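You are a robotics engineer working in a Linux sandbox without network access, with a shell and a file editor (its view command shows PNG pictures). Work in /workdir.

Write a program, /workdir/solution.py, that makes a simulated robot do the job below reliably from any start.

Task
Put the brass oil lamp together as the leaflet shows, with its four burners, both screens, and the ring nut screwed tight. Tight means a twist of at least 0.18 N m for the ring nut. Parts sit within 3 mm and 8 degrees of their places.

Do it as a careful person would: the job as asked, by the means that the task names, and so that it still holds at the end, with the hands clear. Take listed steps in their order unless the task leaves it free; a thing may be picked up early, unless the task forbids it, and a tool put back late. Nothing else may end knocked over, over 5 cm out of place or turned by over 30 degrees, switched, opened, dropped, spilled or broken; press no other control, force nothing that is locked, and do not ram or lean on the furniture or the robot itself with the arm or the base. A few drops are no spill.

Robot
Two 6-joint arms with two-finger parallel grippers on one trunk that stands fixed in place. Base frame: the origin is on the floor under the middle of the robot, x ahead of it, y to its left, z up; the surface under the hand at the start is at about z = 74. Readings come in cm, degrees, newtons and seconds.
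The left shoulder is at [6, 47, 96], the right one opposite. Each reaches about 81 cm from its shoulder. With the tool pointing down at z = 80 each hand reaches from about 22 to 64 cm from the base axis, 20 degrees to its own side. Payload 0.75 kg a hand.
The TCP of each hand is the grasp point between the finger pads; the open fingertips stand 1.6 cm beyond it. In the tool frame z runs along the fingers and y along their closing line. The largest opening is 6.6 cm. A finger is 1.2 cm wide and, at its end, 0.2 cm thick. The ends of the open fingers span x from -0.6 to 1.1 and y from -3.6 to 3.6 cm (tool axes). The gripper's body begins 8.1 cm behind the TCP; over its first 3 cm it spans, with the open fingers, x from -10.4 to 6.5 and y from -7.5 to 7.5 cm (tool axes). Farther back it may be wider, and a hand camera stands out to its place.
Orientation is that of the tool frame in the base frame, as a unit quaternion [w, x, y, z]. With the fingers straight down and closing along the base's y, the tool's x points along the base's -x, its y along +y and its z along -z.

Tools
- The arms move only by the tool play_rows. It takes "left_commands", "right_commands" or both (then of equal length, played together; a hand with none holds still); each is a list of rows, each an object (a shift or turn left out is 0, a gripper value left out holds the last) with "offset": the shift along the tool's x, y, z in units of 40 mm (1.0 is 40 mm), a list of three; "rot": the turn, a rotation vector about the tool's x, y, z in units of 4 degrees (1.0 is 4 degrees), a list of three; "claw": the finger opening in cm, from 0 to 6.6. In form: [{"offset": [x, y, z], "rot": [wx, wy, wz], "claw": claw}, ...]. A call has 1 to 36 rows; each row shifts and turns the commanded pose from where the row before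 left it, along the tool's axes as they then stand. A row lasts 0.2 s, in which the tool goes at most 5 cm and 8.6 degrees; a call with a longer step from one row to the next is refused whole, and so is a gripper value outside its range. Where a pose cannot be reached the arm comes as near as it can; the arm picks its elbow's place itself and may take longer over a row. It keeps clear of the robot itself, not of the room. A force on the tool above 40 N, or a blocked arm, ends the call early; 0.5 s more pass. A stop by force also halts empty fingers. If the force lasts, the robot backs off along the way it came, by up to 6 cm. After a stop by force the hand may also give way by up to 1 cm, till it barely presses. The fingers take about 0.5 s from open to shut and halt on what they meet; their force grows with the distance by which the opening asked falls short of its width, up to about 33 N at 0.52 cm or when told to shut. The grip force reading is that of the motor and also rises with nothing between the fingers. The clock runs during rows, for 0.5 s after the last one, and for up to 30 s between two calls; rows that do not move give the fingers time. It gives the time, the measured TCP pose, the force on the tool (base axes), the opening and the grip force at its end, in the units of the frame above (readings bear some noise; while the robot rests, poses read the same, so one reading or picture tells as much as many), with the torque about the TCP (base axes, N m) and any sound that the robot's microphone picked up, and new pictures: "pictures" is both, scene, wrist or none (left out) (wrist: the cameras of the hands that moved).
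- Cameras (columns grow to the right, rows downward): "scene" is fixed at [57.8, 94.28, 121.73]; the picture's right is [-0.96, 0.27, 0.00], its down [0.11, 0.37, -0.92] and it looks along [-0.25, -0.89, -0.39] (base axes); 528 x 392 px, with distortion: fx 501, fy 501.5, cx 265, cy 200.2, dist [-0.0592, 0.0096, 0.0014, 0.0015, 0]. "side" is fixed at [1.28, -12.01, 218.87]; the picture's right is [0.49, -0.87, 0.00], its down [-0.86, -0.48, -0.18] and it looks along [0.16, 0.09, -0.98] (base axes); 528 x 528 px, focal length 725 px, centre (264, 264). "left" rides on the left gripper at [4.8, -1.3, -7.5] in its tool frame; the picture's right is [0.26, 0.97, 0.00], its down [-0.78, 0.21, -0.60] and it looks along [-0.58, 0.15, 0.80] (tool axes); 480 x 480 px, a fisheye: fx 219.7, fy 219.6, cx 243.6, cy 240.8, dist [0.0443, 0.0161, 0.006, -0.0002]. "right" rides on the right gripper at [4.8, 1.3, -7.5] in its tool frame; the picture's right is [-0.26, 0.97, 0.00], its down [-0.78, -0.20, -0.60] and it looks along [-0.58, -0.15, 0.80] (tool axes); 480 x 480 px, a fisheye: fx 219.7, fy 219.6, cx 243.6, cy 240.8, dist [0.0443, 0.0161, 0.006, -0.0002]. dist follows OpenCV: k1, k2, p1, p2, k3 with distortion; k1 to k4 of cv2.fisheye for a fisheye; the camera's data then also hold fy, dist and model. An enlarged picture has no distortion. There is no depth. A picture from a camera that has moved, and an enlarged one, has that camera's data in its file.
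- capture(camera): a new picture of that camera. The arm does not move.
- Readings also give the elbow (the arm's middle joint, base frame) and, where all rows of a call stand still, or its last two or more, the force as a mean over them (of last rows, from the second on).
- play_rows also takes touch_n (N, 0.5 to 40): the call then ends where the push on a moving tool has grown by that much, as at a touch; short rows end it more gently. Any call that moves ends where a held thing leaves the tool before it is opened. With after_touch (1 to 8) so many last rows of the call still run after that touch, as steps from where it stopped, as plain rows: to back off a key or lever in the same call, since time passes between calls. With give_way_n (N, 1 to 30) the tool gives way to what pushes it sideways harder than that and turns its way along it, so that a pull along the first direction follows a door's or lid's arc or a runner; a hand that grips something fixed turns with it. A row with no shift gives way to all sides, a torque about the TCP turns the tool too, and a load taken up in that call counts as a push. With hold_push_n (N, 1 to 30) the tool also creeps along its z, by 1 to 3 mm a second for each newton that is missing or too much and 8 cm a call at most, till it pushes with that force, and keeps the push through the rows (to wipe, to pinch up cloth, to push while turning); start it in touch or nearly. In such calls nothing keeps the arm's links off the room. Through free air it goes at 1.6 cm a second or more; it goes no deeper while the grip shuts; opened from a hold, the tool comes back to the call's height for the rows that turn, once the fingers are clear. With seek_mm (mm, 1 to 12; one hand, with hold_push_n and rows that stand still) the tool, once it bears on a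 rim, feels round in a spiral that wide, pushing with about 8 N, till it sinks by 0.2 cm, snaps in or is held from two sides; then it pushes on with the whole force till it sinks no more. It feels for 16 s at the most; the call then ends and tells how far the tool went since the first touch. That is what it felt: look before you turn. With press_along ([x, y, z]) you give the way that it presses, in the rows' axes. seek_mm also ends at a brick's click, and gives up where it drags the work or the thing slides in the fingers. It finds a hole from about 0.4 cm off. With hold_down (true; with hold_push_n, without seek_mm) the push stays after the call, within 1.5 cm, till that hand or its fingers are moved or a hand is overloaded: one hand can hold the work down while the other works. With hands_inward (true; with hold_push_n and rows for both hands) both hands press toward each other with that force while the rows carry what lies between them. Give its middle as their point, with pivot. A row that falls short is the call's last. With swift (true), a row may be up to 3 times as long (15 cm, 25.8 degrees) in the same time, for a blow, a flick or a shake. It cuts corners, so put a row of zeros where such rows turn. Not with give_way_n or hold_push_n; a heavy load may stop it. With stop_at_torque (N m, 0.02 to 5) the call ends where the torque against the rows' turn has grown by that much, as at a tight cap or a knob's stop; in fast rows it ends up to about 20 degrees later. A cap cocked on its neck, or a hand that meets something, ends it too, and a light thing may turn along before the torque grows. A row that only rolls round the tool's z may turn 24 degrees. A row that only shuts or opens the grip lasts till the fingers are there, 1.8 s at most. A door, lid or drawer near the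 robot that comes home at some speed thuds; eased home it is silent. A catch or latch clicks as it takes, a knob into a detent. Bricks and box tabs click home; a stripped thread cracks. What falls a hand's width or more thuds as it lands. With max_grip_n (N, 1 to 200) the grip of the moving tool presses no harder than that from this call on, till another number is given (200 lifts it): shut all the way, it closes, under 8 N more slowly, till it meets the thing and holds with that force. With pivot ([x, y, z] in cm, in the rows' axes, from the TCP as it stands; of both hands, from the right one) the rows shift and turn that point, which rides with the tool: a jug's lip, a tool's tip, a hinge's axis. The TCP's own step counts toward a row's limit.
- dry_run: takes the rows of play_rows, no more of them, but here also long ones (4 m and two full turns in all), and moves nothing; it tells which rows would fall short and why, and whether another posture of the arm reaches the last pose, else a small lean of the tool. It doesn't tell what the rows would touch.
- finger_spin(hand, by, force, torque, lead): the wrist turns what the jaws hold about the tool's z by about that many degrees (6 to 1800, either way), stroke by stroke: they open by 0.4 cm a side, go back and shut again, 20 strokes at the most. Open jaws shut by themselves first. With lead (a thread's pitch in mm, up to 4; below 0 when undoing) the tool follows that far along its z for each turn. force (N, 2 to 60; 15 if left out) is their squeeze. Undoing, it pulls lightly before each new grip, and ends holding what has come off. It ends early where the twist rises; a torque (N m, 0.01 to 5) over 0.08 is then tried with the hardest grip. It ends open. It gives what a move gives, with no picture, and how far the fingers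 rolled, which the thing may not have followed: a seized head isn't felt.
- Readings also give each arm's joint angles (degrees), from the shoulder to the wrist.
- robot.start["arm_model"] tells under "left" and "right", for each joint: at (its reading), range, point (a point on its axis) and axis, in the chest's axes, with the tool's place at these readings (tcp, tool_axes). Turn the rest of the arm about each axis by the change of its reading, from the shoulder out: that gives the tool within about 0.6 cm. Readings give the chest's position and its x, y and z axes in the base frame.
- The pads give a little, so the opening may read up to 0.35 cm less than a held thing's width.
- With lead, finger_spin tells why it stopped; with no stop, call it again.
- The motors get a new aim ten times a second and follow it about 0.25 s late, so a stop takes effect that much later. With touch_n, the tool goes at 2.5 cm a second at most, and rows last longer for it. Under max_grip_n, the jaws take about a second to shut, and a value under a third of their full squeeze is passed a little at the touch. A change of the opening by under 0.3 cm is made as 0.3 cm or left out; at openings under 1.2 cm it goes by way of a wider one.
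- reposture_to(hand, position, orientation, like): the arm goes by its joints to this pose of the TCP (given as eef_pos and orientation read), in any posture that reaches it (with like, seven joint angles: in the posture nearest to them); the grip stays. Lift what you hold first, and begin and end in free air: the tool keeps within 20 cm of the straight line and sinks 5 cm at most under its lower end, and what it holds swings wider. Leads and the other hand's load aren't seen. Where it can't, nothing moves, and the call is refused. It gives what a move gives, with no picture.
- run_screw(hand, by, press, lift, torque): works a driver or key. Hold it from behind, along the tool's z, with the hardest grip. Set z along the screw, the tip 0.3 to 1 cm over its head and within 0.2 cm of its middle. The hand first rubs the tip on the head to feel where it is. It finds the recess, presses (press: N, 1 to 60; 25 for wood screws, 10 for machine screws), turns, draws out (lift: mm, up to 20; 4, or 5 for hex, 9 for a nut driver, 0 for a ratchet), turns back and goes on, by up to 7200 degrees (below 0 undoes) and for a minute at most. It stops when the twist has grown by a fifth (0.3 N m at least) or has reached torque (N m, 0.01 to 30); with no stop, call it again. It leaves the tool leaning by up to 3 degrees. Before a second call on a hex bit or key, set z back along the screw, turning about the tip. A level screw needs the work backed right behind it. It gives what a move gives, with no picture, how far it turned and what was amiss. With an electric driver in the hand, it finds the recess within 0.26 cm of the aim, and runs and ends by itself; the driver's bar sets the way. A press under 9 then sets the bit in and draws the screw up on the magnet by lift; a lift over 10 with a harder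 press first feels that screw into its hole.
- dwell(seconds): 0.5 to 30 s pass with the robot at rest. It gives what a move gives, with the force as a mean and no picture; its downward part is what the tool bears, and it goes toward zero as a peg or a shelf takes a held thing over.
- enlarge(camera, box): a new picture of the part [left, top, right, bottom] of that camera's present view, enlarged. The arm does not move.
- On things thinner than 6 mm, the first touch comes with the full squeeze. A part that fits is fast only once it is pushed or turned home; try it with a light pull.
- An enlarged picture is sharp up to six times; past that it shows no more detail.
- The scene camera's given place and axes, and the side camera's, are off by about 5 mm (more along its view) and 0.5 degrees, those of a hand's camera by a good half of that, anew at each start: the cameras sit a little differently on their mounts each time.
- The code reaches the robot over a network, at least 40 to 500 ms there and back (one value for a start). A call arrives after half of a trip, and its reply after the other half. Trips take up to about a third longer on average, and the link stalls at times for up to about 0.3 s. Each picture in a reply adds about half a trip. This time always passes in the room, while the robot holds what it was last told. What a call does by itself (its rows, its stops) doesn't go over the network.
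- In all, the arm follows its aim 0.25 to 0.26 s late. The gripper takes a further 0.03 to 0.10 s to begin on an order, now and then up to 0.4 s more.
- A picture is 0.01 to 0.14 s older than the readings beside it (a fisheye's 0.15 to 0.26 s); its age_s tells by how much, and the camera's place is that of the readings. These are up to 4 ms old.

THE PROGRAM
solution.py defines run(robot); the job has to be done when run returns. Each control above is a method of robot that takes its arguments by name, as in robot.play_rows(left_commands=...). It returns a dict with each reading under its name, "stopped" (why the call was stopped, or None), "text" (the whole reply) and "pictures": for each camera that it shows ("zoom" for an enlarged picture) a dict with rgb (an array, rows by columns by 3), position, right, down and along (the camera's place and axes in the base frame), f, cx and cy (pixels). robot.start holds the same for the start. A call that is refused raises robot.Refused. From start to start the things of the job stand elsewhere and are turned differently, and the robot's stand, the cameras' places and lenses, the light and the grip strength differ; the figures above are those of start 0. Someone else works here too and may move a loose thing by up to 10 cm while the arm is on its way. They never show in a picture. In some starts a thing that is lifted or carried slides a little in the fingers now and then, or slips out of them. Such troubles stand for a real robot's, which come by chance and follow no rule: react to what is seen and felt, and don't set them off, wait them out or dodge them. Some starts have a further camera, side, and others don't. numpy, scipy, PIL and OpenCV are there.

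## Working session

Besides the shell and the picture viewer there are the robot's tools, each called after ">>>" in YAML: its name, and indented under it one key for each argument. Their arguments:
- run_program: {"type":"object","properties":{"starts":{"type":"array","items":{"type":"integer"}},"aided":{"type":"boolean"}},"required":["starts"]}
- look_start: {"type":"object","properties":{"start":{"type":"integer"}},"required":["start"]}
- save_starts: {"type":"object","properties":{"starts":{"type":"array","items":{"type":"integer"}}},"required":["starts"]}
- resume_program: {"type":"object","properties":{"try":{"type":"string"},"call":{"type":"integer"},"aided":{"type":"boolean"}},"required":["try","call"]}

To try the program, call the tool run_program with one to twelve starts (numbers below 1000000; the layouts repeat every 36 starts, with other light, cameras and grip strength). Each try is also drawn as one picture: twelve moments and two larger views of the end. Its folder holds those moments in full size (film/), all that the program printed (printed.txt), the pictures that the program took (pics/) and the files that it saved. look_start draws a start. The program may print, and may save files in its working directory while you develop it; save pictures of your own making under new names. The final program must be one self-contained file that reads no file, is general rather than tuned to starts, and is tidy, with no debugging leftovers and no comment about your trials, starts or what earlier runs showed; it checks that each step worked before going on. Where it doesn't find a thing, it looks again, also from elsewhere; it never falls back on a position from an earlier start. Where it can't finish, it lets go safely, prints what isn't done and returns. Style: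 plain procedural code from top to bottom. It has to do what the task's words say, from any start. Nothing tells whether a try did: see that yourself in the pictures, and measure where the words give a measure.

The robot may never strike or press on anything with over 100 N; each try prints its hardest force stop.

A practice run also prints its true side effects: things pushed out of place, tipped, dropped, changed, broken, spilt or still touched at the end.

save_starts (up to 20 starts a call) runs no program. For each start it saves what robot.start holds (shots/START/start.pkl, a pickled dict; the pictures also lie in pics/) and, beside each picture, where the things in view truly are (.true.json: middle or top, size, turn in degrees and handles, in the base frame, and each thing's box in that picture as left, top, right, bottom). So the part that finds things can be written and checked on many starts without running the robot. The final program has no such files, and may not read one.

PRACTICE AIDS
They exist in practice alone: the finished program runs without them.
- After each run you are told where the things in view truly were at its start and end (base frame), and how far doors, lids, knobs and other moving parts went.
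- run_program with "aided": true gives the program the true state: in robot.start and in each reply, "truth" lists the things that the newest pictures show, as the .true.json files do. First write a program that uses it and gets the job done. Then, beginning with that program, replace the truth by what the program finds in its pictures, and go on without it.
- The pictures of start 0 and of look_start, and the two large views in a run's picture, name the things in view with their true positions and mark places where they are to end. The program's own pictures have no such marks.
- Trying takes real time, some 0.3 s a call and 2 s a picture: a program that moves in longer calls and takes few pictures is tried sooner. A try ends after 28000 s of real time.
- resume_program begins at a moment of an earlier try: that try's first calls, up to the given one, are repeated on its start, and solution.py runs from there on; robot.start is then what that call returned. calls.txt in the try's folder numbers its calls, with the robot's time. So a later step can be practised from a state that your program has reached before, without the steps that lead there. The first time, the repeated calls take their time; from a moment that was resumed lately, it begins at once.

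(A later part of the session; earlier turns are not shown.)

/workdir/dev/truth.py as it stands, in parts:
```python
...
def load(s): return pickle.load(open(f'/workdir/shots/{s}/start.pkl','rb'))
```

View /workdir/dev/g.png

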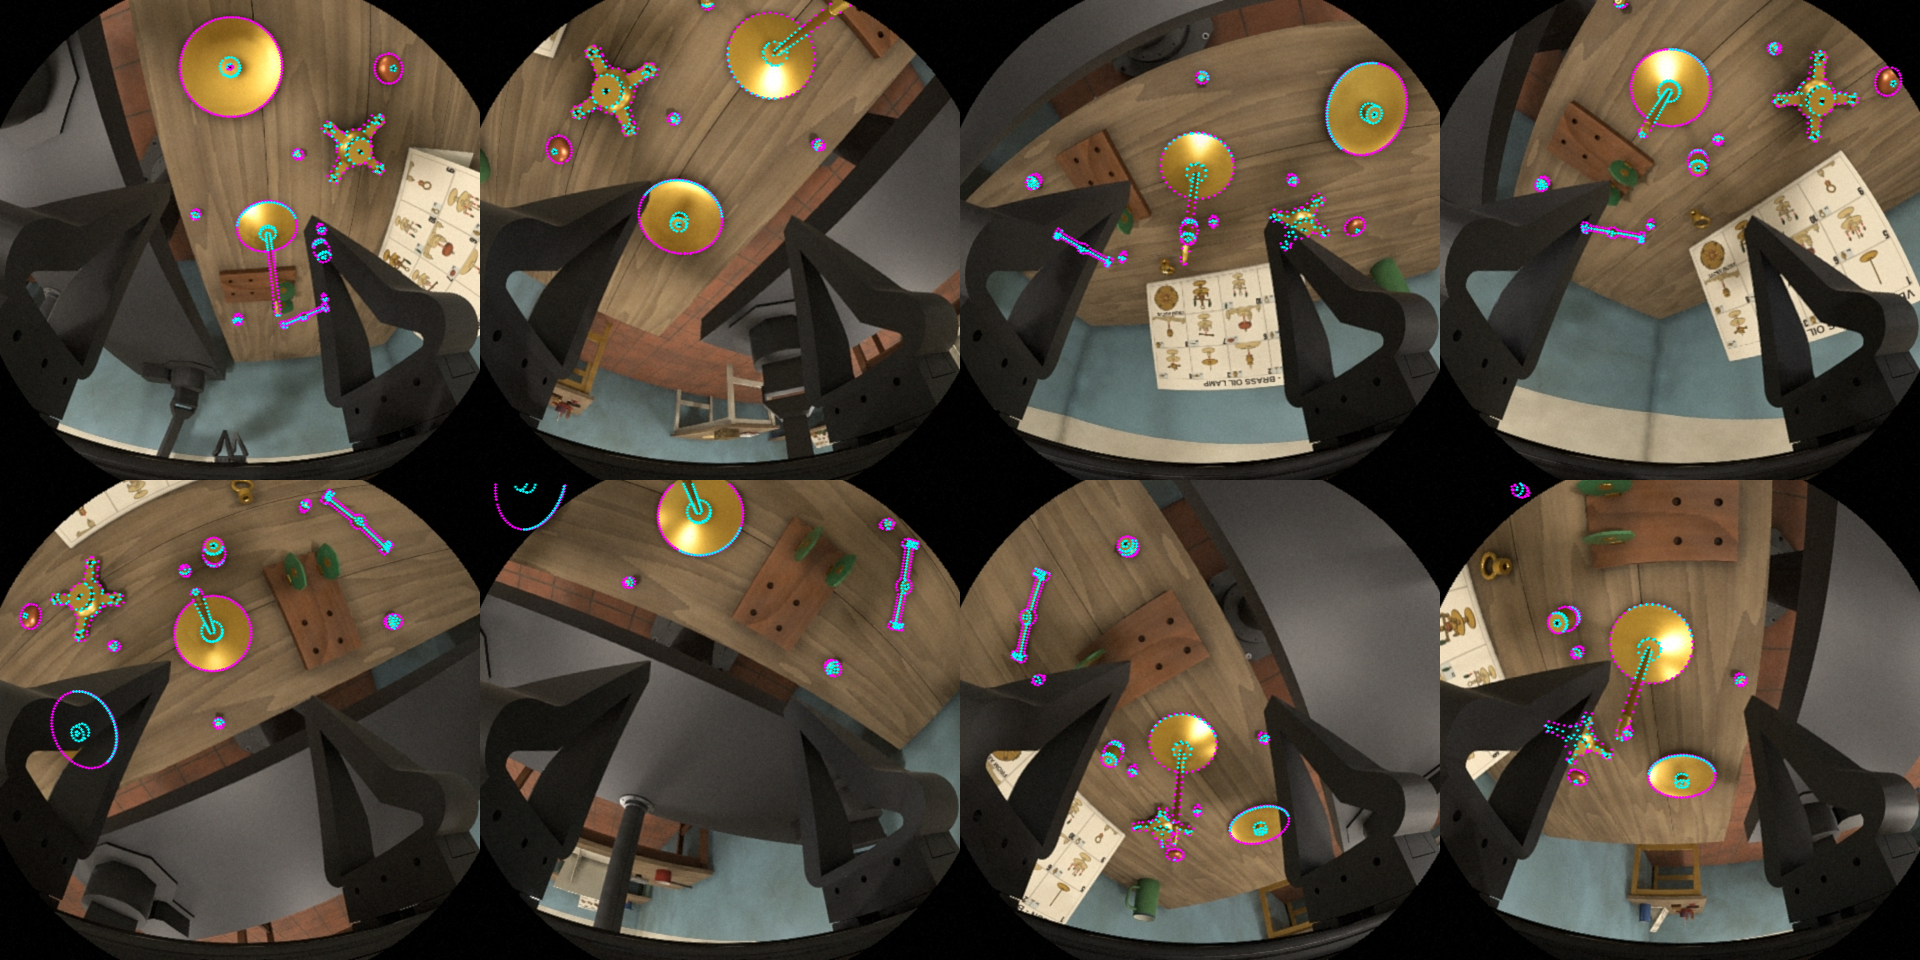

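View /workdir/dev/g2.png

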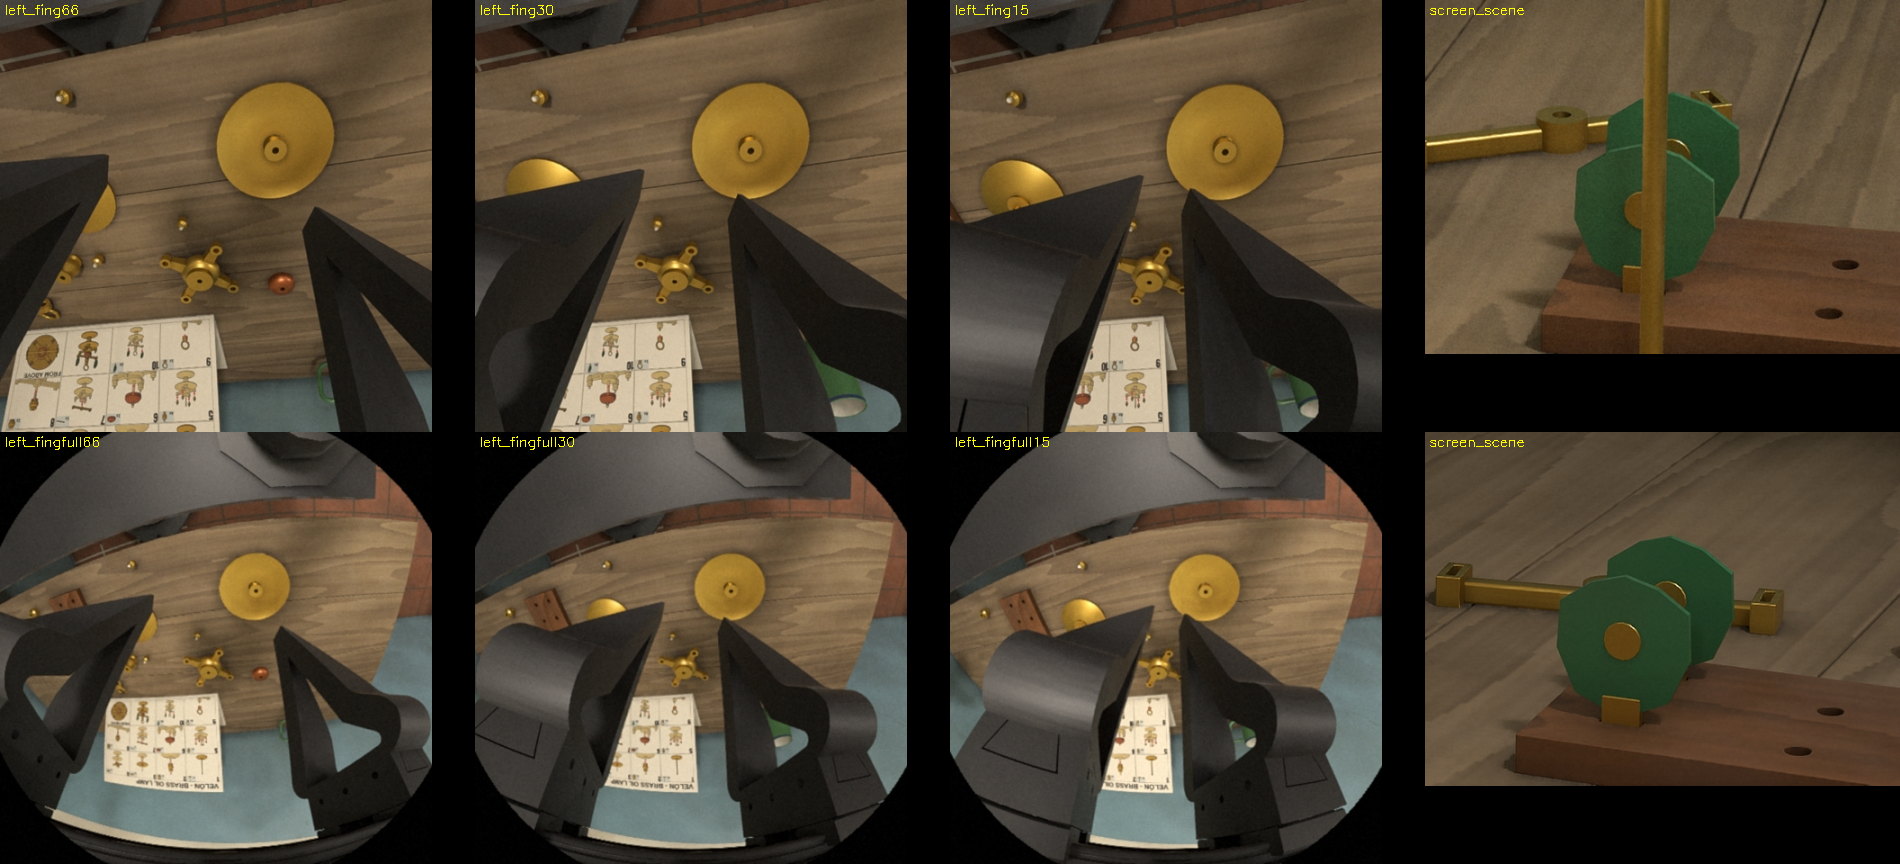

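```bash
cd /workdir; ls; ls dev runs; cat dev/kin.py
```

```text
dev
pics
runs
shots
solution.py
start0
dev:
P1.pkl
camerr.pkl
e1.py
e2.py
e3.py
f1.py
f2.py
f3.py
f4.py
f5.py
fit_bracket.png
fit_burner.png
fit_dish.png
fit_font.png
fit_foot.png
fit_lid.png
fit_nut.png
fit_spacer.png
fit_stem.png
g.png
g2.png
grid.py
kin.py
lay.png
leaf.png
m_scene.png
m_side.png
models0.py
mont.py
res1.pkl
truth.py
vis0.py

runs:
003_start4
004_start4
005_start1
006_start1
006_start3
006_start5
007_start5
008_start11
008_start13
008_start2
008_start7
import numpy as np, cv2, pickle, time
from scipy.spatial.transform import Rotation
SH={'left':np.array([6.,47,96]),'right':np.array([6.,-47,96])}
SG={'left':-1,'right':1}
UP,FORE,HAND,BEND=30.594,30.0,19.97,np.radians(11.31)
def Rz(a): c,s=np.cos(a),np.sin(a); return np.array([[c,-s,0],[s,c,0],[0,0,1.]])
def Ry(a): c,s=np.cos(a),np.sin(a); return np.array([[c,0,s],[0,1.,0],[-s,0,c]])
def Rx(a): c,s=np.cos(a),np.sin(a); return np.array([[1.,0,0],[0,c,-s],[0,s,c]])
def rv(v): return Rotation.from_rotvec(v).as_matrix()
def vr(R): return Rotation.from_matrix(R).as_rotvec()
def T(R,p):
    M=np.eye(4); M[:3,:3]=R; M[:3,3]=p; return M
def inv(M): return T(M[:3,:3].T,-M[:3,:3].T@M[:3,3])
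def fk(h,q):
    A=Rz(q[0]); e=SH[h]+A@Ry(q[1]+BEND)[:,2]*UP
    B=A@Ry(q[1]+q[2]); w=e+B[:,2]*FORE
    R=B@Rz(q[3])@Ry(q[4])@Rz(q[5])
    return T(R,w+R[:,2]*HAND)
def ik(h,M,near=None):
    w=M[:3,3]-M[:3,2]*HAND-SH[h]; d=np.linalg.norm(w)
    if d>UP+FORE-.05: return None
    q0=np.arctan2(w[1],w[0]); a=np.arctan2(np.hypot(w[0],w[1]),w[2])
    q1=a-np.arccos((UP*UP+d*d-FORE*FORE)/(2*UP*d))-BEND
    q2=np.pi-np.arccos((UP*UP+FORE*FORE-d*d)/(2*UP*FORE))+BEND
    W=(Rz(q0)@Ry(q1+q2)).T@M[:3,:3]
    q4=np.arccos(np.clip(W[2,2],-1,1)); q3=np.arctan2(W[1,2],W[0,2]); q5=np.arctan2(W[2,1],-W[2,0])
    q=np.array([q0,q1,q2,q3,q4,q5])
    if near is not None:
        wr=lambda x:(x+np.pi)%(2*np.pi)-np.pi
        b=np.array([q0,q1,q2,wr(q3+np.pi),-q4,wr(q5+np.pi)])
        if np.abs(b-near).sum()<np.abs(q-near).sum(): q=b
    return q
def joints(r,h):
    a=np.radians(r[h+'_joint angles']); s=SG[h]
    return np.array([s*a[0],a[1],a[3],s*a[4],a[5],s*a[6]])
def pose(r,h):
    w,x,y,z=r[h+'_orientation']
    return T(Rotation.from_quat([x,y,z,w]).as_matrix(),r[h+'_eef_pos'])
def down(p,az=0,tilt=0,flip=False):
    R=Rz(np.radians(az))@Ry(np.pi-np.radians(tilt))
    return T(R@Rz(np.pi) if flip else R,p)
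CMD={}; LOG=[]; LAST={}
def init(robot):
    LAST['r']=robot.start
    for h in SH: CMD[h]=pose(robot.start,h)
def strip(r): return {k:v for k,v in r.items() if k not in('pictures','text')}
def play(robot,h,poses,claw=None,**kw):
    r=None
    for i in range(0,len(poses),36):
        rows=[]
        for M in poses[i:i+36]:
            D=inv(CMD[h])@M
            row={'offset':(D[:3,3]/4).tolist(),'rot':(np.degrees(vr(D[:3,:3]))/4).tolist()}
            if claw is not None: row['claw']=claw
            rows.append(row); CMD[h]=M
        r=robot.play_rows(**{h+'_commands':rows},**kw)
        LOG.append((h,CMD[h].copy(),strip(r))); LAST['r']=r
        if r['stopped']: print('STOP',r['stopped'])
    return r
def line(A,B,step=3.,ang=6.):
    w=vr(B[:3,:3]@A[:3,:3].T); d=B[:3,3]-A[:3,3]
    n=max(1,int(np.ceil(max(np.linalg.norm(d)/step,np.degrees(np.linalg.norm(w))/ang))))
    return [T(rv(w*i/n)@A[:3,:3],A[:3,3]+d*i/n) for i in range(1,n+1)]
def go(robot,h,M,claw=None,step=3.,ang=6.,**kw):
    return play(robot,h,line(CMD[h],M,step,ang)+[M],claw,**kw)
def goj(robot,h,M,claw=None):
    a=ik(h,CMD[h],joints(LAST['r'],h)); b=ik(h,M)
    n=int(max(np.abs(b-a).max()/np.radians(3.5),1))+1
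    while True:
        P=[fk(h,a+(b-a)*i/n) for i in range(n+1)]
        if all(len(line(x,y,4.,8.))==1 for x,y in zip(P,P[1:])): break
        n+=2
    return play(robot,h,P[1:]+[M],claw)
def proj(p,X):
    d=np.atleast_2d(X)-p['position']; x,y,z=d@p['right'],d@p['down'],d@p['along']
    if p.get('model')=='fisheye':
        r=np.hypot(x,y)+1e-12; t=np.arctan2(r,z); k=p['dist']
        s=t*(1+k[0]*t**2+k[1]*t**4+k[2]*t**6+k[3]*t**8)/r; a,b=x*s,y*s
    else:
        a,b=x/z,y/z
        if p.get('model')=='radial':
            k=p['dist']; r2=a*a+b*b; s=1+k[0]*r2+k[1]*r2*r2
            a,b=a*s+2*k[2]*a*b+k[3]*(r2+2*a*a),b*s+k[2]*(r2+2*b*b)+2*k[3]*a*b
    return np.c_[p['cx']+p['f']*a,p['cy']+p.get('fy',p['f'])*b]
PICS=[]
def snap(robot,cam,name,X=None,rad=None):
    if X is None: r=robot.capture(camera=cam); p=r['pictures'][cam]
    else:
        p0=dict(robot.start['pictures'][cam])
        if cam in SH:
            C=pose(LAST['r'],cam)@inv(pose(robot.start,cam))@T(np.c_[p0['right'],p0['down'],p0['along']],p0['position'])
            p0.update(right=C[:3,0],down=C[:3,1],along=C[:3,2],position=C[:3,3])
        u=proj(p0,X)[0]; hh=max(40,rad*p0['f']/np.linalg.norm(X-p0['position'])); H,W=p0['rgb'].shape[:2]
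        hv=hh*H/W
        u=np.clip(u,[hh,hv],[W-hh,H-hv])
        r=robot.enlarge(camera=cam,box=[int(u[0]-hh),int(u[1]-hv),int(u[0]+hh),int(u[1]+hv)]); p=r['pictures']['zoom']
    p=dict(p); p.update(name=name,cam=cam,read=strip(LAST['r']),truth=r.get('truth')); PICS.append(p)
    cv2.imwrite(name+'.png',p['rgb'][...,::-1]); return p
def done(): pickle.dump((LOG,PICS),open('log.pkl','wb'))
def az_of(h,p): return np.degrees(np.arctan2(p[1]-SH[h][1],p[0]-SH[h][0]))
```

```bash
cd /workdir; cat dev/vis0.py; cat dev/models0.py; cat dev/truth.py; cat dev/grid.py
```

```text
import sys; sys.path.insert(0,'/workdir/dev')
from kin import *
def lathe(profile,n=32,at=(0,0,0)):
    a=np.arange(n)*2*np.pi/n
    return np.array([np.c_[r*np.cos(a),r*np.sin(a),np.full(n,z)] for r,z in profile])+at
def box_rings(profile,at=(0,0,0)):
    return np.array([[(a,b,z),(-a,b,z),(-a,-b,z),(a,-b,z)] for a,b,z in profile],float)+at
def mesh(*solids):
    V,F,E,A=[],[],[],[]
    for rings in solids:
        k,n=rings.shape[:2]; v0,f0=len(V),len(F)
        V+=list(rings.reshape(-1,3))
        for i in range(k-1):
            for j in range(n):
                a,b=v0+i*n+j,v0+i*n+(j+1)%n
                F.append((a,b,b+n,a+n))
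                E.append((a,a+n)); A.append((f0+i*n+j,f0+i*n+(j-1)%n))
                if i or np.allclose(rings[0],rings[-1]): E.append((a,b)); A.append((f0+i*n+j,f0+(i-1)%(k-1)*n+j))
    V,F,E,A=map(np.array,(V,F,E,A))
    N=np.cross(V[F[:,2]]-V[F[:,0]],V[F[:,3]]-V[F[:,1]]); N/=np.linalg.norm(N,axis=1,keepdims=True)+1e-12
    return dict(V=V,F=F,E=E,A=A,N=N,C=V[F].mean(1),sharp=(N[A[:,0]]*N[A[:,1]]).sum(1)<0.7)
def hidden(m,eye,P,gap=0.12):
    front=((eye-m['C'])*m['N']).sum(1)>0
    Q=(m['V']-eye)[m['F'][front]]
    if not len(Q) or not len(P): return np.zeros(len(P),bool)
    D=P-eye; L=np.linalg.norm(D,axis=1); D=(D/L[:,None]).T
    side=np.cross(np.roll(Q,-1,1),Q)
    inside=((side.reshape(-1,3)@D).reshape(len(Q),4,-1)>=-1e-9).all(1)
    f,p=np.nonzero(inside); N=m['N'][front][f]
    t=(N*Q[f,0]).sum(1)/np.minimum((N*D.T[p]).sum(1),-1e-9)
    out=np.zeros(len(P),bool); out[p[(t<L[p]-gap)&(t>0)]]=True
    return out
def campose(p): 
    R=np.c_[p['right'],p['down'],p['along']]; u,_,v=np.linalg.svd(R); return T(u@v,p['position'])
def pix(p,X):
    x,y,z=X.T
    if p.get('model')=='fisheye':
        r=np.hypot(x,y)+1e-12; t=np.arctan2(r,z); k=p['dist']
        s=t*(1+k[0]*t**2+k[1]*t**4+k[2]*t**6+k[3]*t**8)/r; a,b=x*s,y*s
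    else:
        z=np.maximum(z,1e-3); a,b=x/z,y/z
        if p.get('model')=='radial':
            k=p['dist']; r2=a*a+b*b; s=1+k[0]*r2+k[1]*r2*r2
            a,b=a*s+2*k[2]*a*b+k[3]*(r2+2*a*a),b*s+k[2]*(r2+2*b*b)+2*k[3]*a*b
    return np.c_[p['cx']-.5+p['f']*a,p['cy']-.5+p.get('fy',p['f'])*b]
def app(M,X): return X@M[:3,:3].T+M[:3,3]
def contour(m,M,p,count=700):
    eye=inv(M)[:3,3]; front=((eye-m['C'])*m['N']).sum(1)>0
    fa,fb=front[m['A'][:,0]],front[m['A'][:,1]]
    sel=np.nonzero((fa!=fb)|(fa&fb&m['sharp']))[0]; E=m['E'][sel]
    U=pix(p,app(M,m['V'])); L=np.minimum(np.linalg.norm(U[E[:,1]]-U[E[:,0]],axis=1),4000); cum=np.r_[0,np.cumsum(L)]
    s=np.arange(1,cum[-1],3.); i=np.searchsorted(cum,s)-1; t=((s-cum[i])/L[i])[:,None]
    u=pix(p,app(M,m['V'][E[i,0]]*(1-t)+m['V'][E[i,1]]*t)); H,W=p['rgb'].shape[:2]
    k=np.nonzero((u[:,0]>3)&(u[:,0]<W-4)&(u[:,1]>3)&(u[:,1]<H-4))[0]; k=k[::1+len(k)//count]; i,t=i[k],t[k]
    a,b=m['V'][E[i,0]],m['V'][E[i,1]]; X=a+(b-a)*t
    u=pix(p,app(M,X)); d=pix(p,app(M,X+(b-a)*1e-3))-u; n=np.c_[d[:,1],-d[:,0]]; n/=np.linalg.norm(n,axis=1,keepdims=True)+1e-12
    o=m['N'][m['A'][sel[i]]].sum(1); n*=np.sign(((pix(p,app(M,X+o*1e-3))-u)*n).sum(1))[:,None]
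    H,W=p['rgb'].shape[:2]
    ok=~hidden(m,eye,X)&(u[:,0]>3)&(u[:,0]<W-4)&(u[:,1]>3)&(u[:,1]<H-4)
    w=np.cross(X-eye,b-a); w/=np.linalg.norm(w,axis=1,keepdims=True)+1e-12; w*=np.sign((w*o).sum(1))[:,None]
    outer=(fa!=fb)[sel[i]]&~hidden(m,eye,X+w*np.linalg.norm(X-eye,axis=1,keepdims=True)*3/p['f'],-99)
    return dict(X=X[ok],u=u[ok],n=n[ok],outer=outer[ok],ia=E[i,0][ok],ib=E[i,1][ok],t=t[ok])
def sig(x): return 1/(1+np.exp(-np.clip(x,-30,30)))
def features(p):
    if 'lab' not in p:
        im=cv2.GaussianBlur(p['rgb'].astype(np.float32),(0,0),0.8); R,G,B=im[...,0],im[...,1],im[...,2]
        yel=np.log((R+G)/2+8)-np.log(B+8); red=np.log(R+8)-np.log(G+8)
        p['lab']=im
        p['brass']=np.maximum(sig((yel-.8)/.08)*sig((.5-red)/.05),sig((G-190)/10)*sig((R-225)/8))
        p['copper']=sig((red-.45)/.05)
        p['green']=sig((-red-.2)/.05)
    return p
def strengths(p,c,L,mat):
    features(p); s=np.arange(-L-3,L+4,dtype=np.float32)
    x=(c['u'][:,:1]+c['n'][:,:1]*s).astype(np.float32); y=(c['u'][:,1:]+c['n'][:,1:]*s).astype(np.float32)
    I=cv2.remap(p['lab'],x,y,cv2.INTER_LINEAR,borderMode=cv2.BORDER_REPLICATE); m=cv2.remap(p[mat],x,y,cv2.INTER_LINEAR,borderMode=cv2.BORDER_REPLICATE)
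    d=I[:,4:-2]-I[:,2:-4]
    g=np.sqrt((d.mean(2))**2+3*((d[...,0]+d[...,1])/2-d[...,2])**2+3*(d[...,0]-d[...,1])**2)
    mi,mo=m[:,:-6],m[:,6:]
    pk=(g[:,1:-1]>=g[:,:-2])&(g[:,1:-1]>g[:,2:])
    off=.5*(g[:,:-2]-g[:,2:])/np.minimum(g[:,:-2]-2*g[:,1:-1]+g[:,2:],-1e-6)
    w=np.where(c['outer'][:,None],(.15+.85*mi)*(1-.7*mo),.5*(.15+.85*np.maximum(mi,mo)))*g**2/(g**2+12**2)
    return s[4:-4]+np.clip(off,-.5,.5),w[:,1:-1]*pk
def match(p,c,sigma,mat):
    s,w=strengths(p,c,int(3*sigma+3),mat); k=w*np.exp(-.5*(s/sigma)**2); tot=k.sum(1)
    return (k*s).sum(1)/(tot+1e-9),tot/(tot+.15)
def twist(x): return T(rv(x[3:]),x[:3])
def jac(p,M,c):
    Y=app(M,c['X']); g=np.stack([((pix(p,Y+e*1e-3)-c['u'])*c['n']).sum(1)*1e3 for e in np.eye(3)],1)
    return g,Y
def shift_search(p,c,mat,R=100):
    features(p); m=cv2.GaussianBlur(p[mat],(0,0),2.5); gx,gy=cv2.Sobel(m,-1,1,0),cv2.Sobel(m,-1,0,1)
    gx,gy=[cv2.copyMakeBorder(a,R,R,R,R,0) for a in (gx,gy)]; S=0
    for u,n in zip(c['u'][c['outer']].round().astype(int),c['n'][c['outer']]):
        S=S-(gx[u[1]:u[1]+2*R+1:2,u[0]:u[0]+2*R+1:2]*n[0]+gy[u[1]:u[1]+2*R+1:2,u[0]:u[0]+2*R+1:2]*n[1])
    i,j=np.unravel_index(S.argmax(),S.shape); return np.array([2*j-R,2*i-R])
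def fit1(p,m,M,mat,sigmas=(12,9,7,5,4,3,2,2,1.5,1.5),search=100):
    M=M.copy(); ctr=(m['V'].max(0)+m['V'].min(0))/2
    if search:
        d=shift_search(p,contour(m,M,p),mat,search); z=app(M,ctr)[2]; a=app(M,ctr); b=a+np.r_[d*z/p['f'],0]
        M=T(rv(np.cross(a,b)/np.linalg.norm(a)/np.linalg.norm(b)),[0,0,0])@M
    for sg in sigmas:
        for it in range(2):
            c=contour(m,M,p); r,w=match(p,c,sg,mat); g,Y=jac(p,M,c); o=app(M,ctr)
            J=np.c_[g,np.cross(Y-o,g)]; Hh=J.T@(J*w[:,None])+np.diag([1,1,1,300,300,300])*sg**2*3
            x=np.linalg.solve(Hh,J.T@(w*r)); M=T(rv(x[3:]),o+x[:3]-rv(x[3:])@o)@M
    return M,c,r,w
def draw(p,cs,sc=1):
    im=cv2.resize(p['rgb'][...,::-1],None,fx=sc,fy=sc,interpolation=cv2.INTER_CUBIC)
    for c in cs:
        for u,o in zip(c['u'],c['outer']): cv2.circle(im,tuple(np.round((u*sc+(sc-1)/2)*16).astype(int)),12,(255,0,255) if o else (255,255,0),-1,cv2.LINE_AA,4)
    return im
def grid(ims,n,out):
    H=max(i.shape[0] for i in ims); W=max(i.shape[1] for i in ims)
    ims=[cv2.copyMakeBorder(i,0,H-i.shape[0],0,W-i.shape[1],0) for i in ims]
    while len(ims)%n: ims.append(ims[0]*0)
    cv2.imwrite(out,np.vstack([np.hstack(ims[i:i+n]) for i in range(0,len(ims),n)]))
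from vis0 import *
P0={
'stem':dict(r0=1.5,z0=.3,r1=1.1,z1=.65,r2=1.55,z2=1.2,r3=1.8,z3=1.9,r4=1.68,z4=2.7,r5=1.05,z5=3.9,r6=1.5,z6=4.2,H=4.5,h=.45),
'spacer':dict(r0=1.1,z0=.3,r1=.9,z1=.5,r2=1.4,z2=.95,z3=1.75,r4=.9,z4=2.25,r5=1.1,z5=2.4,H=2.7,h=.45),
'lid':dict(r0=2.4,z0=.5,r1=2.2,z1=1.0,r2=1.6,z2=1.5,r3=.8,z3=1.75,H=1.8,h=.45),
'burner':dict(r0=.3,r1=.47,z1=.2,z2=1.1,R=.8,z3=2.2,r4=.4,z4=2.6,w=.27,H=3.2),
'foot':dict(R=6.05,z0=.4,z1=1.3,c=1.6,z2=1.8,r=.4,z3=20.65,t=.22,H=21.1),
'dish':dict(R=7.6,z0=1.0,z1=1.2,z2=.5,c=1.4,H=2.4,h=.45),
'font':dict(r0=1.6,r1=2.5,z1=.7,r2=2.9,z2=1.7,r3=2.65,z3=2.7,c=2.0,z4=3.4,H=4.2,h=.45,S=6.3,so=.9,si=.5,s0=1.7,s1=3.1,a0=.85,a1=.65,b0=1.2,b1=1.8,t0=2.7,t1=2.9),
'bracket':dict(c=1.2,H=1.5,h=.45,S=7.5,a=.6,b=1.15,e=1.4,sa=.27,sb=.87,w=.45,z0=.2,z1=1.1),
'nut':dict(R=1.2,z1=1.6,r2=.6,z2=2.1,cs=.55,Z=3.9,RR=1.88,t=.32),
}
def build(n,q):
    g=type('o',(),q)
    if n=='stem': return mesh(lathe([(g.h,1),(g.h,0),(g.r0,0),(g.r0,g.z0),(g.r1,g.z1),(g.r2,g.z2),(g.r3,g.z3),(g.r4,g.z4),(g.r5,g.z5),(g.r6,g.z6),(g.r6,g.H),(g.h,g.H),(g.h,1)]))
    if n=='spacer': return mesh(lathe([(g.h,1),(g.h,0),(g.r0,0),(g.r0,g.z0),(g.r1,g.z1),(g.r2,g.z2),(g.r2,g.z3),(g.r4,g.z4),(g.r5,g.z5),(g.r5,g.H),(g.h,g.H),(g.h,1)]))
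    if n=='lid': return mesh(lathe([(g.h,1),(g.h,0),(g.r0,0),(g.r0,g.z0),(g.r1,g.z1),(g.r2,g.z2),(g.r3,g.z3),(g.h,g.H),(g.h,1)]))
    if n=='burner': return mesh(lathe([(0,0),(g.r0,0),(g.r1,g.z1),(g.r1,g.z2),(g.R,g.z2),(g.R,g.z3),(g.r4,g.z4),(g.w,g.z4),(g.w,g.H-.08),(g.w-.08,g.H),(0,g.H)],24))
    if n=='foot': return mesh(lathe([(0,0),(g.R,0),(g.R,g.z0),(g.c,g.z1),(g.c,g.z2),(g.r,g.z2),(g.r,g.z3),(g.t,g.H),(0,g.H)],48))
    if n=='dish': return mesh(lathe([(g.h,1),(g.h,0),(2,0),(g.R,g.z0),(g.R,g.z1),(g.c,g.z2),(g.c,g.H),(g.h,g.H),(g.h,1)],48))
    if n=='font':
        S=[lathe([(g.h,1),(g.h,0),(g.r0,0),(g.r1,g.z1),(g.r2,g.z2),(g.r3,g.z3),(g.c,g.z4),(g.c,g.H),(g.h,g.H),(g.h,1)])]
        cup=lathe([(0,g.s0),(g.so,g.s0),(g.so,g.s1),(g.si,g.s1),(g.si,g.s1-1.1),(0,g.s1-1.1)],20,(g.S,0,0))
        arm=np.array([[(x,a,b),(x,a,t),(x,-a,t),(x,-a,b)] for x,a,b,t in((2.4,g.a0,g.b0,g.t0),(g.S-.75,g.a1,g.b1,g.t1))])
        for k in range(4): S+=[cup@Rz(k*np.pi/2+np.pi/4).T,arm@Rz(k*np.pi/2+np.pi/4).T]
        return mesh(*S)
    if n=='bracket':
        S=[lathe([(g.h,1),(g.h,0),(g.c,0),(g.c,g.H),(g.h,g.H),(g.h,1)])]
        end=box_rings([(0,0,0),(g.a,g.b,0),(g.a,g.b,g.e),(g.sa,g.sb,g.e),(g.sa,g.sb,.2),(0,0,.2)],(g.S,0,0))
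        arm=np.array([[(x,g.w,g.z0),(x,g.w,g.z1),(x,-g.w,g.z1),(x,-g.w,g.z0)] for x in(1.1,g.S-g.a)])
        for k in range(2): S+=[end@Rz(k*np.pi).T,arm@Rz(k*np.pi).T]
        return mesh(*S)
    if n=='nut':
        a=np.arange(13)*np.pi/6
        ring=lathe([(g.RR+g.t*np.cos(b),g.t*np.sin(b)) for b in a],28)@Rx(np.pi/2).T+[0,0,g.Z]
        return mesh(lathe([(0,1),(.38,1),(.38,.2),(g.cs,0),(g.R,0),(g.R,g.z1),(g.r2,g.z2),(0,g.z2)],12),ring)
def truepose(n,t):
    H={'nut':6.1}.get(n) or P0[n]['H']
    R=Rz(np.radians(t['yaw'])); c=np.array(t['centre'],float)
    if t['tilt']==0: return T(R,[c[0],c[1],74.])
    return None
import json,glob,pickle
def truth(s):
    th={}
    for f in glob.glob(f'/workdir/shots/{s}/pics/*.true.json'):
        for t in json.load(open(f))['things']:
            th[(t['name'],tuple(t['centre']))]=t
    return [th[k] for k in sorted(th)]
def load(s): return pickle.load(open(f'/workdir/shots/{s}/start.pkl','rb'))
import sys,cv2,numpy as np
# grid.py out ncols scale files...
out=sys.argv[1]; n=int(sys.argv[2]); sc=float(sys.argv[3])
ims=[]
for f in sys.argv[4:]:
    im=cv2.imread(f); im=cv2.resize(im,None,fx=sc,fy=sc,interpolation=cv2.INTER_AREA if sc<1 else cv2.INTER_CUBIC)
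    cv2.putText(im,f.split('/')[-1][:-4],(4,14),0,0.45,(0,255,255),1); ims.append(im)
H=max(i.shape[0] for i in ims); W=max(i.shape[1] for i in ims)
ims=[cv2.copyMakeBorder(i,0,H-i.shape[0],0,W-i.shape[1],0) for i in ims]
while len(ims)%n: ims.append(ims[0]*0)
cv2.imwrite(out,np.vstack([np.hstack(ims[i:i+n]) for i in range(0,len(ims),n)]))
```

View /workdir/start0/pics/000_side.png

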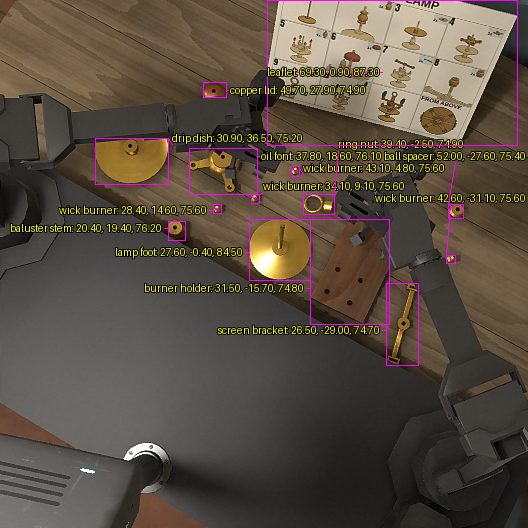

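View /workdir/start0/pics/000_scene.png

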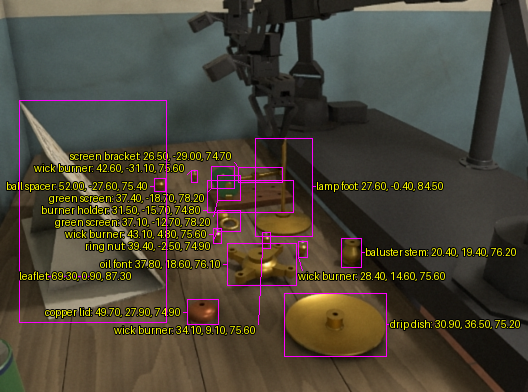

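```bash
cd /workdir/dev; cat f5.py; cat e3.py; python f5.py 2>&1 | tail -20
```

```text
from vis0 import *
np.set_printoptions(precision=2,suppress=True,linewidth=200)
def J(h,q):
    M=fk(h,q); return np.array([np.r_[(fk(h,q+e*1e-5)[:3,3]-M[:3,3])/100,vr(fk(h,q+e*1e-5)[:3,:3]@M[:3,:3].T)]*1e5 for e in np.eye(6)])
im=np.full((1000,1800,3),255,np.uint8)
for k,(run,col) in enumerate([('008_start2',(255,0,0)),('008_start7',(0,160,0)),('008_start11',(0,0,255)),('007_start5',(0,150,200))]):
    LOG,PICS=pickle.load(open(f'/workdir/runs/{run}/log.pkl','rb'))
    for h in SH:
        rows=[]; prev=None
        for hh,C,r in LOG:
            if hh!=h: continue
            j=joints(r,h); q=ik(h,pose(r,h),j); qc=ik(h,C,j)
            if q is None or qc is None: continue
            tau=J(h,q)@np.r_[r[h+'_wrist_force'],r[h+'_torque']]
            if prev is not None and np.allclose(C,prevC): rows.append((np.degrees(q-qc),tau,mv,q))
            elif prev is not None: mv=np.degrees(q-prev)
            prev=q; prevC=C
        e,tau,mv,q=map(np.array,zip(*rows))
        print(run,h,len(e),'slope',np.array([np.polyfit(tau[:,j],e[:,j],1) for j in range(6)]).T.round(2).tolist(),'res',np.array([np.std(e[:,j]-np.polyval(np.polyfit(tau[:,j],e[:,j],1),tau[:,j])) for j in range(6)]))
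        print('    +',np.array([np.median(e[mv[:,j]>2,j]) for j in range(6)]),np.array([np.std(e[mv[:,j]>2,j]) for j in range(6)]),'-',np.array([np.median(e[mv[:,j]<-2,j]) for j in range(6)]))
        for j in range(6):
            for a,b,t in zip(mv[:,j],e[:,j],tau[:,j]):
                cv2.circle(im,(int(150+300*j+np.clip(a,-25,25)*5),int(250-b*120)),2,col,-1)
                cv2.circle(im,(int(150+300*j+t/[2,6,4,.6,.6,.3][j]*130),int(750-b*120)),2,col,-1)
for y in(250,750):
    for d in(-120,0,120): cv2.line(im,(0,y+d),(1800,y+d),(200,200,200))
cv2.imwrite('g.png',im)
def run(robot):
    init(robot); rng=np.random.default_rng(int(robot.start['left_eef_pos'][0]*100))
    th={t['name']:np.array(t['centre']) for t in robot.start['truth']}
    goj(robot,'left',down([25,35,108],-20,0)); goj(robot,'right',down([25,-35,108],20,0))
    c=th['green screen']; snap(robot,'scene','screen_scene',c,4)
    for h in SH:
        k=0
        for w in (6.6,3.0,1.5):
            play(robot,h,[CMD[h]]*2,claw=w); snap(robot,h,'%s_fing%d'%(h,w*10),pose(LAST['r'],h)[:3,3],5); snap(robot,h,'%s_fingfull%d'%(h,w*10))
        play(robot,h,[CMD[h]]*2,claw=6.6)
        while k<22:
            p=np.array([rng.uniform(25,48),-SG[h]*rng.uniform(-5,35),rng.uniform(100,106)])
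            tilt=rng.uniform(0,50); flip=rng.random()<.4
            M=down(p,az_of(h,p)+rng.uniform(-70,70),tilt*(1 if flip else .6),flip)
            if rng.random()<.4: M=down(p,rng.uniform(-180,180),0)
            q=ik(h,M)
            if q is None or abs(q[5])>2.9 or q[4]>2.1 or abs(q[3])>1.3 or q[2]<.4: continue
            goj(robot,h,M); play(robot,h,[M]); snap(robot,h,'%s_%02d'%(h,k)); k+=1
        goj(robot,h,down([25,-35*SG[h],108],20*SG[h],0))
    done()
Traceback (most recent call last):
  File "/workdir/dev/f5.py", line 15, in <module>
    if prev is not None and np.allclose(C,prevC): rows.append((np.degrees(q-qc),tau,mv,q))
                                                                                    ^^
NameError: name 'mv' is not defined. Did you mean: 'rv'?
```

```bash
cd /workdir/dev; cat f4.py; python - <<'E'
import pickle
s=pickle.load(open('/workdir/shots/0/start.pkl','rb'))
for h in ['left']:
    m=s['arm_model'][h]
    for k,v in m.items(): print(k,v)
print(s.keys())
E
```

```text
from vis0 import *
from scipy.optimize import least_squares
D=pickle.load(open('camerr.pkl','rb'))
np.set_printoptions(precision=2,suppress=True,linewidth=200)
def grav(h,q):
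    def U(q):
        A=Rz(q[0]); e=A@Ry(q[1]+BEND)[:,2]*UP; B=A@Ry(q[1]+q[2]); w=e+B[:,2]*FORE; R=B@Rz(q[3])@Ry(q[4])@Rz(q[5])
        return (0.8*e[2]*.65+0.85*(e+B[:,2]*17)[2]+.9*(w+R@[-1.5,0,8.5])[2])*.0981
    return -np.array([(U(q+e*1e-4)-U(q))*1e4 for e in np.eye(6)])
for mode in (0,1,2,3):
  print('mode',mode)
  for s in (2,7,11,13):
    for h in SH:
        d=[x for x in D if x['s']==s and x['h']==h and x['q']>.42]
        qs=[ik(h,x['Tm'],x['j']) for x in d]; gs=[grav(h,q) for q in qs]
        mount=np.mean([inv(x['Tm'])@x['C0'] for x in d],0); u,_,v=np.linalg.svd(mount[:3,:3]); mount[:3,:3]=u@v
        def errs(z):
            o=[]
            for x,q,g in zip(d,qs,gs):
                dq=z[:6].copy()
                if mode in(1,3): dq+=z[12:18]*g
                if mode>=2: dq+=z[18:24]*np.tanh(g/.02)
                C=fk(h,q+np.radians(dq))@mount@twist(np.r_[z[6:9],np.radians(z[9:12])]); E=inv(x['C'])@C
                o.append(np.r_[E[:3,3],vr(E[:3,:3])])
            return np.array(o)
        Ls=[np.linalg.cholesky(np.linalg.inv(np.linalg.inv(x['info'])+np.diag([.05]*3+[.001]*3)**2)).T for x in d]
        f=lambda z:np.r_[np.concatenate([L@e for L,e in zip(Ls,errs(z))]),z[:6]/3,z[6:9]/.3,z[9:12]/.3,z[12:18]/[1,.3,.3,1,1,1],z[18:]/1]
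        r=least_squares(f,np.zeros(24),loss='soft_l1'); e=errs(r.x); z=r.x
        print(s,h,len(d),'cost %.0f'%r.cost,'off',z[:6],'mnt',z[6:12],'c',z[12:18] if mode in(1,3) else '','b',z[18:] if mode>=2 else '','res',np.median(np.linalg.norm(e[:,:3],axis=1)).round(2),np.degrees(np.median(np.linalg.norm(e[:,3:],axis=1))).round(2))
at [52.28, 19.38, 0.0, 78.51, -0.04, 82.95, 52.22]
range [[-175.0, 175.0], [-104.0, 70.0], [0.0, 0.0], [2.0, 178.0], [-175.0, 175.0], [-105.0, 126.0], [-175.0, 175.0]]
point [[6.0, 47.0, -4.8], [6.0, 47.0, 0.0], [6.0, 47.0, 0.0], [15.53, 34.68, 26.33], [27.65, 19.01, 23.58], [33.71, 11.18, 22.21], [33.62, 11.3, 11.73]]
axis [[0.0, 0.0, -1.0], [0.791, 0.6118, 0.0], [0.0, 0.0, 0.0], [0.791, 0.6118, 0.0], [-0.606, 0.7835, 0.1372], [0.7911, 0.6117, 0.0007], [0.0084, -0.0121, 0.9999]]
slides [False, False, False, False, False, False, False]
tcp [33.55, 11.42, 2.24]
tool_axes [[-1.0, 0.0003, 0.0076], [0.0004, 0.9999, 0.0121], [-0.0076, 0.0121, -0.9999]]
dict_keys(['stopped', 'text', 't', 'left_eef_pos', 'left_orientation', 'left_wrist_force', 'left_torque', 'left_gripper_width', 'left_gripper_force', 'left_joint angles', 'left_elbow', 'right_eef_pos', 'right_orientation', 'right_wrist_force', 'right_torque', 'right_gripper_width', 'right_gripper_force', 'right_joint angles', 'right_elbow', 'chest position', 'chest axes', 'pictures', 'arm_model'])
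```

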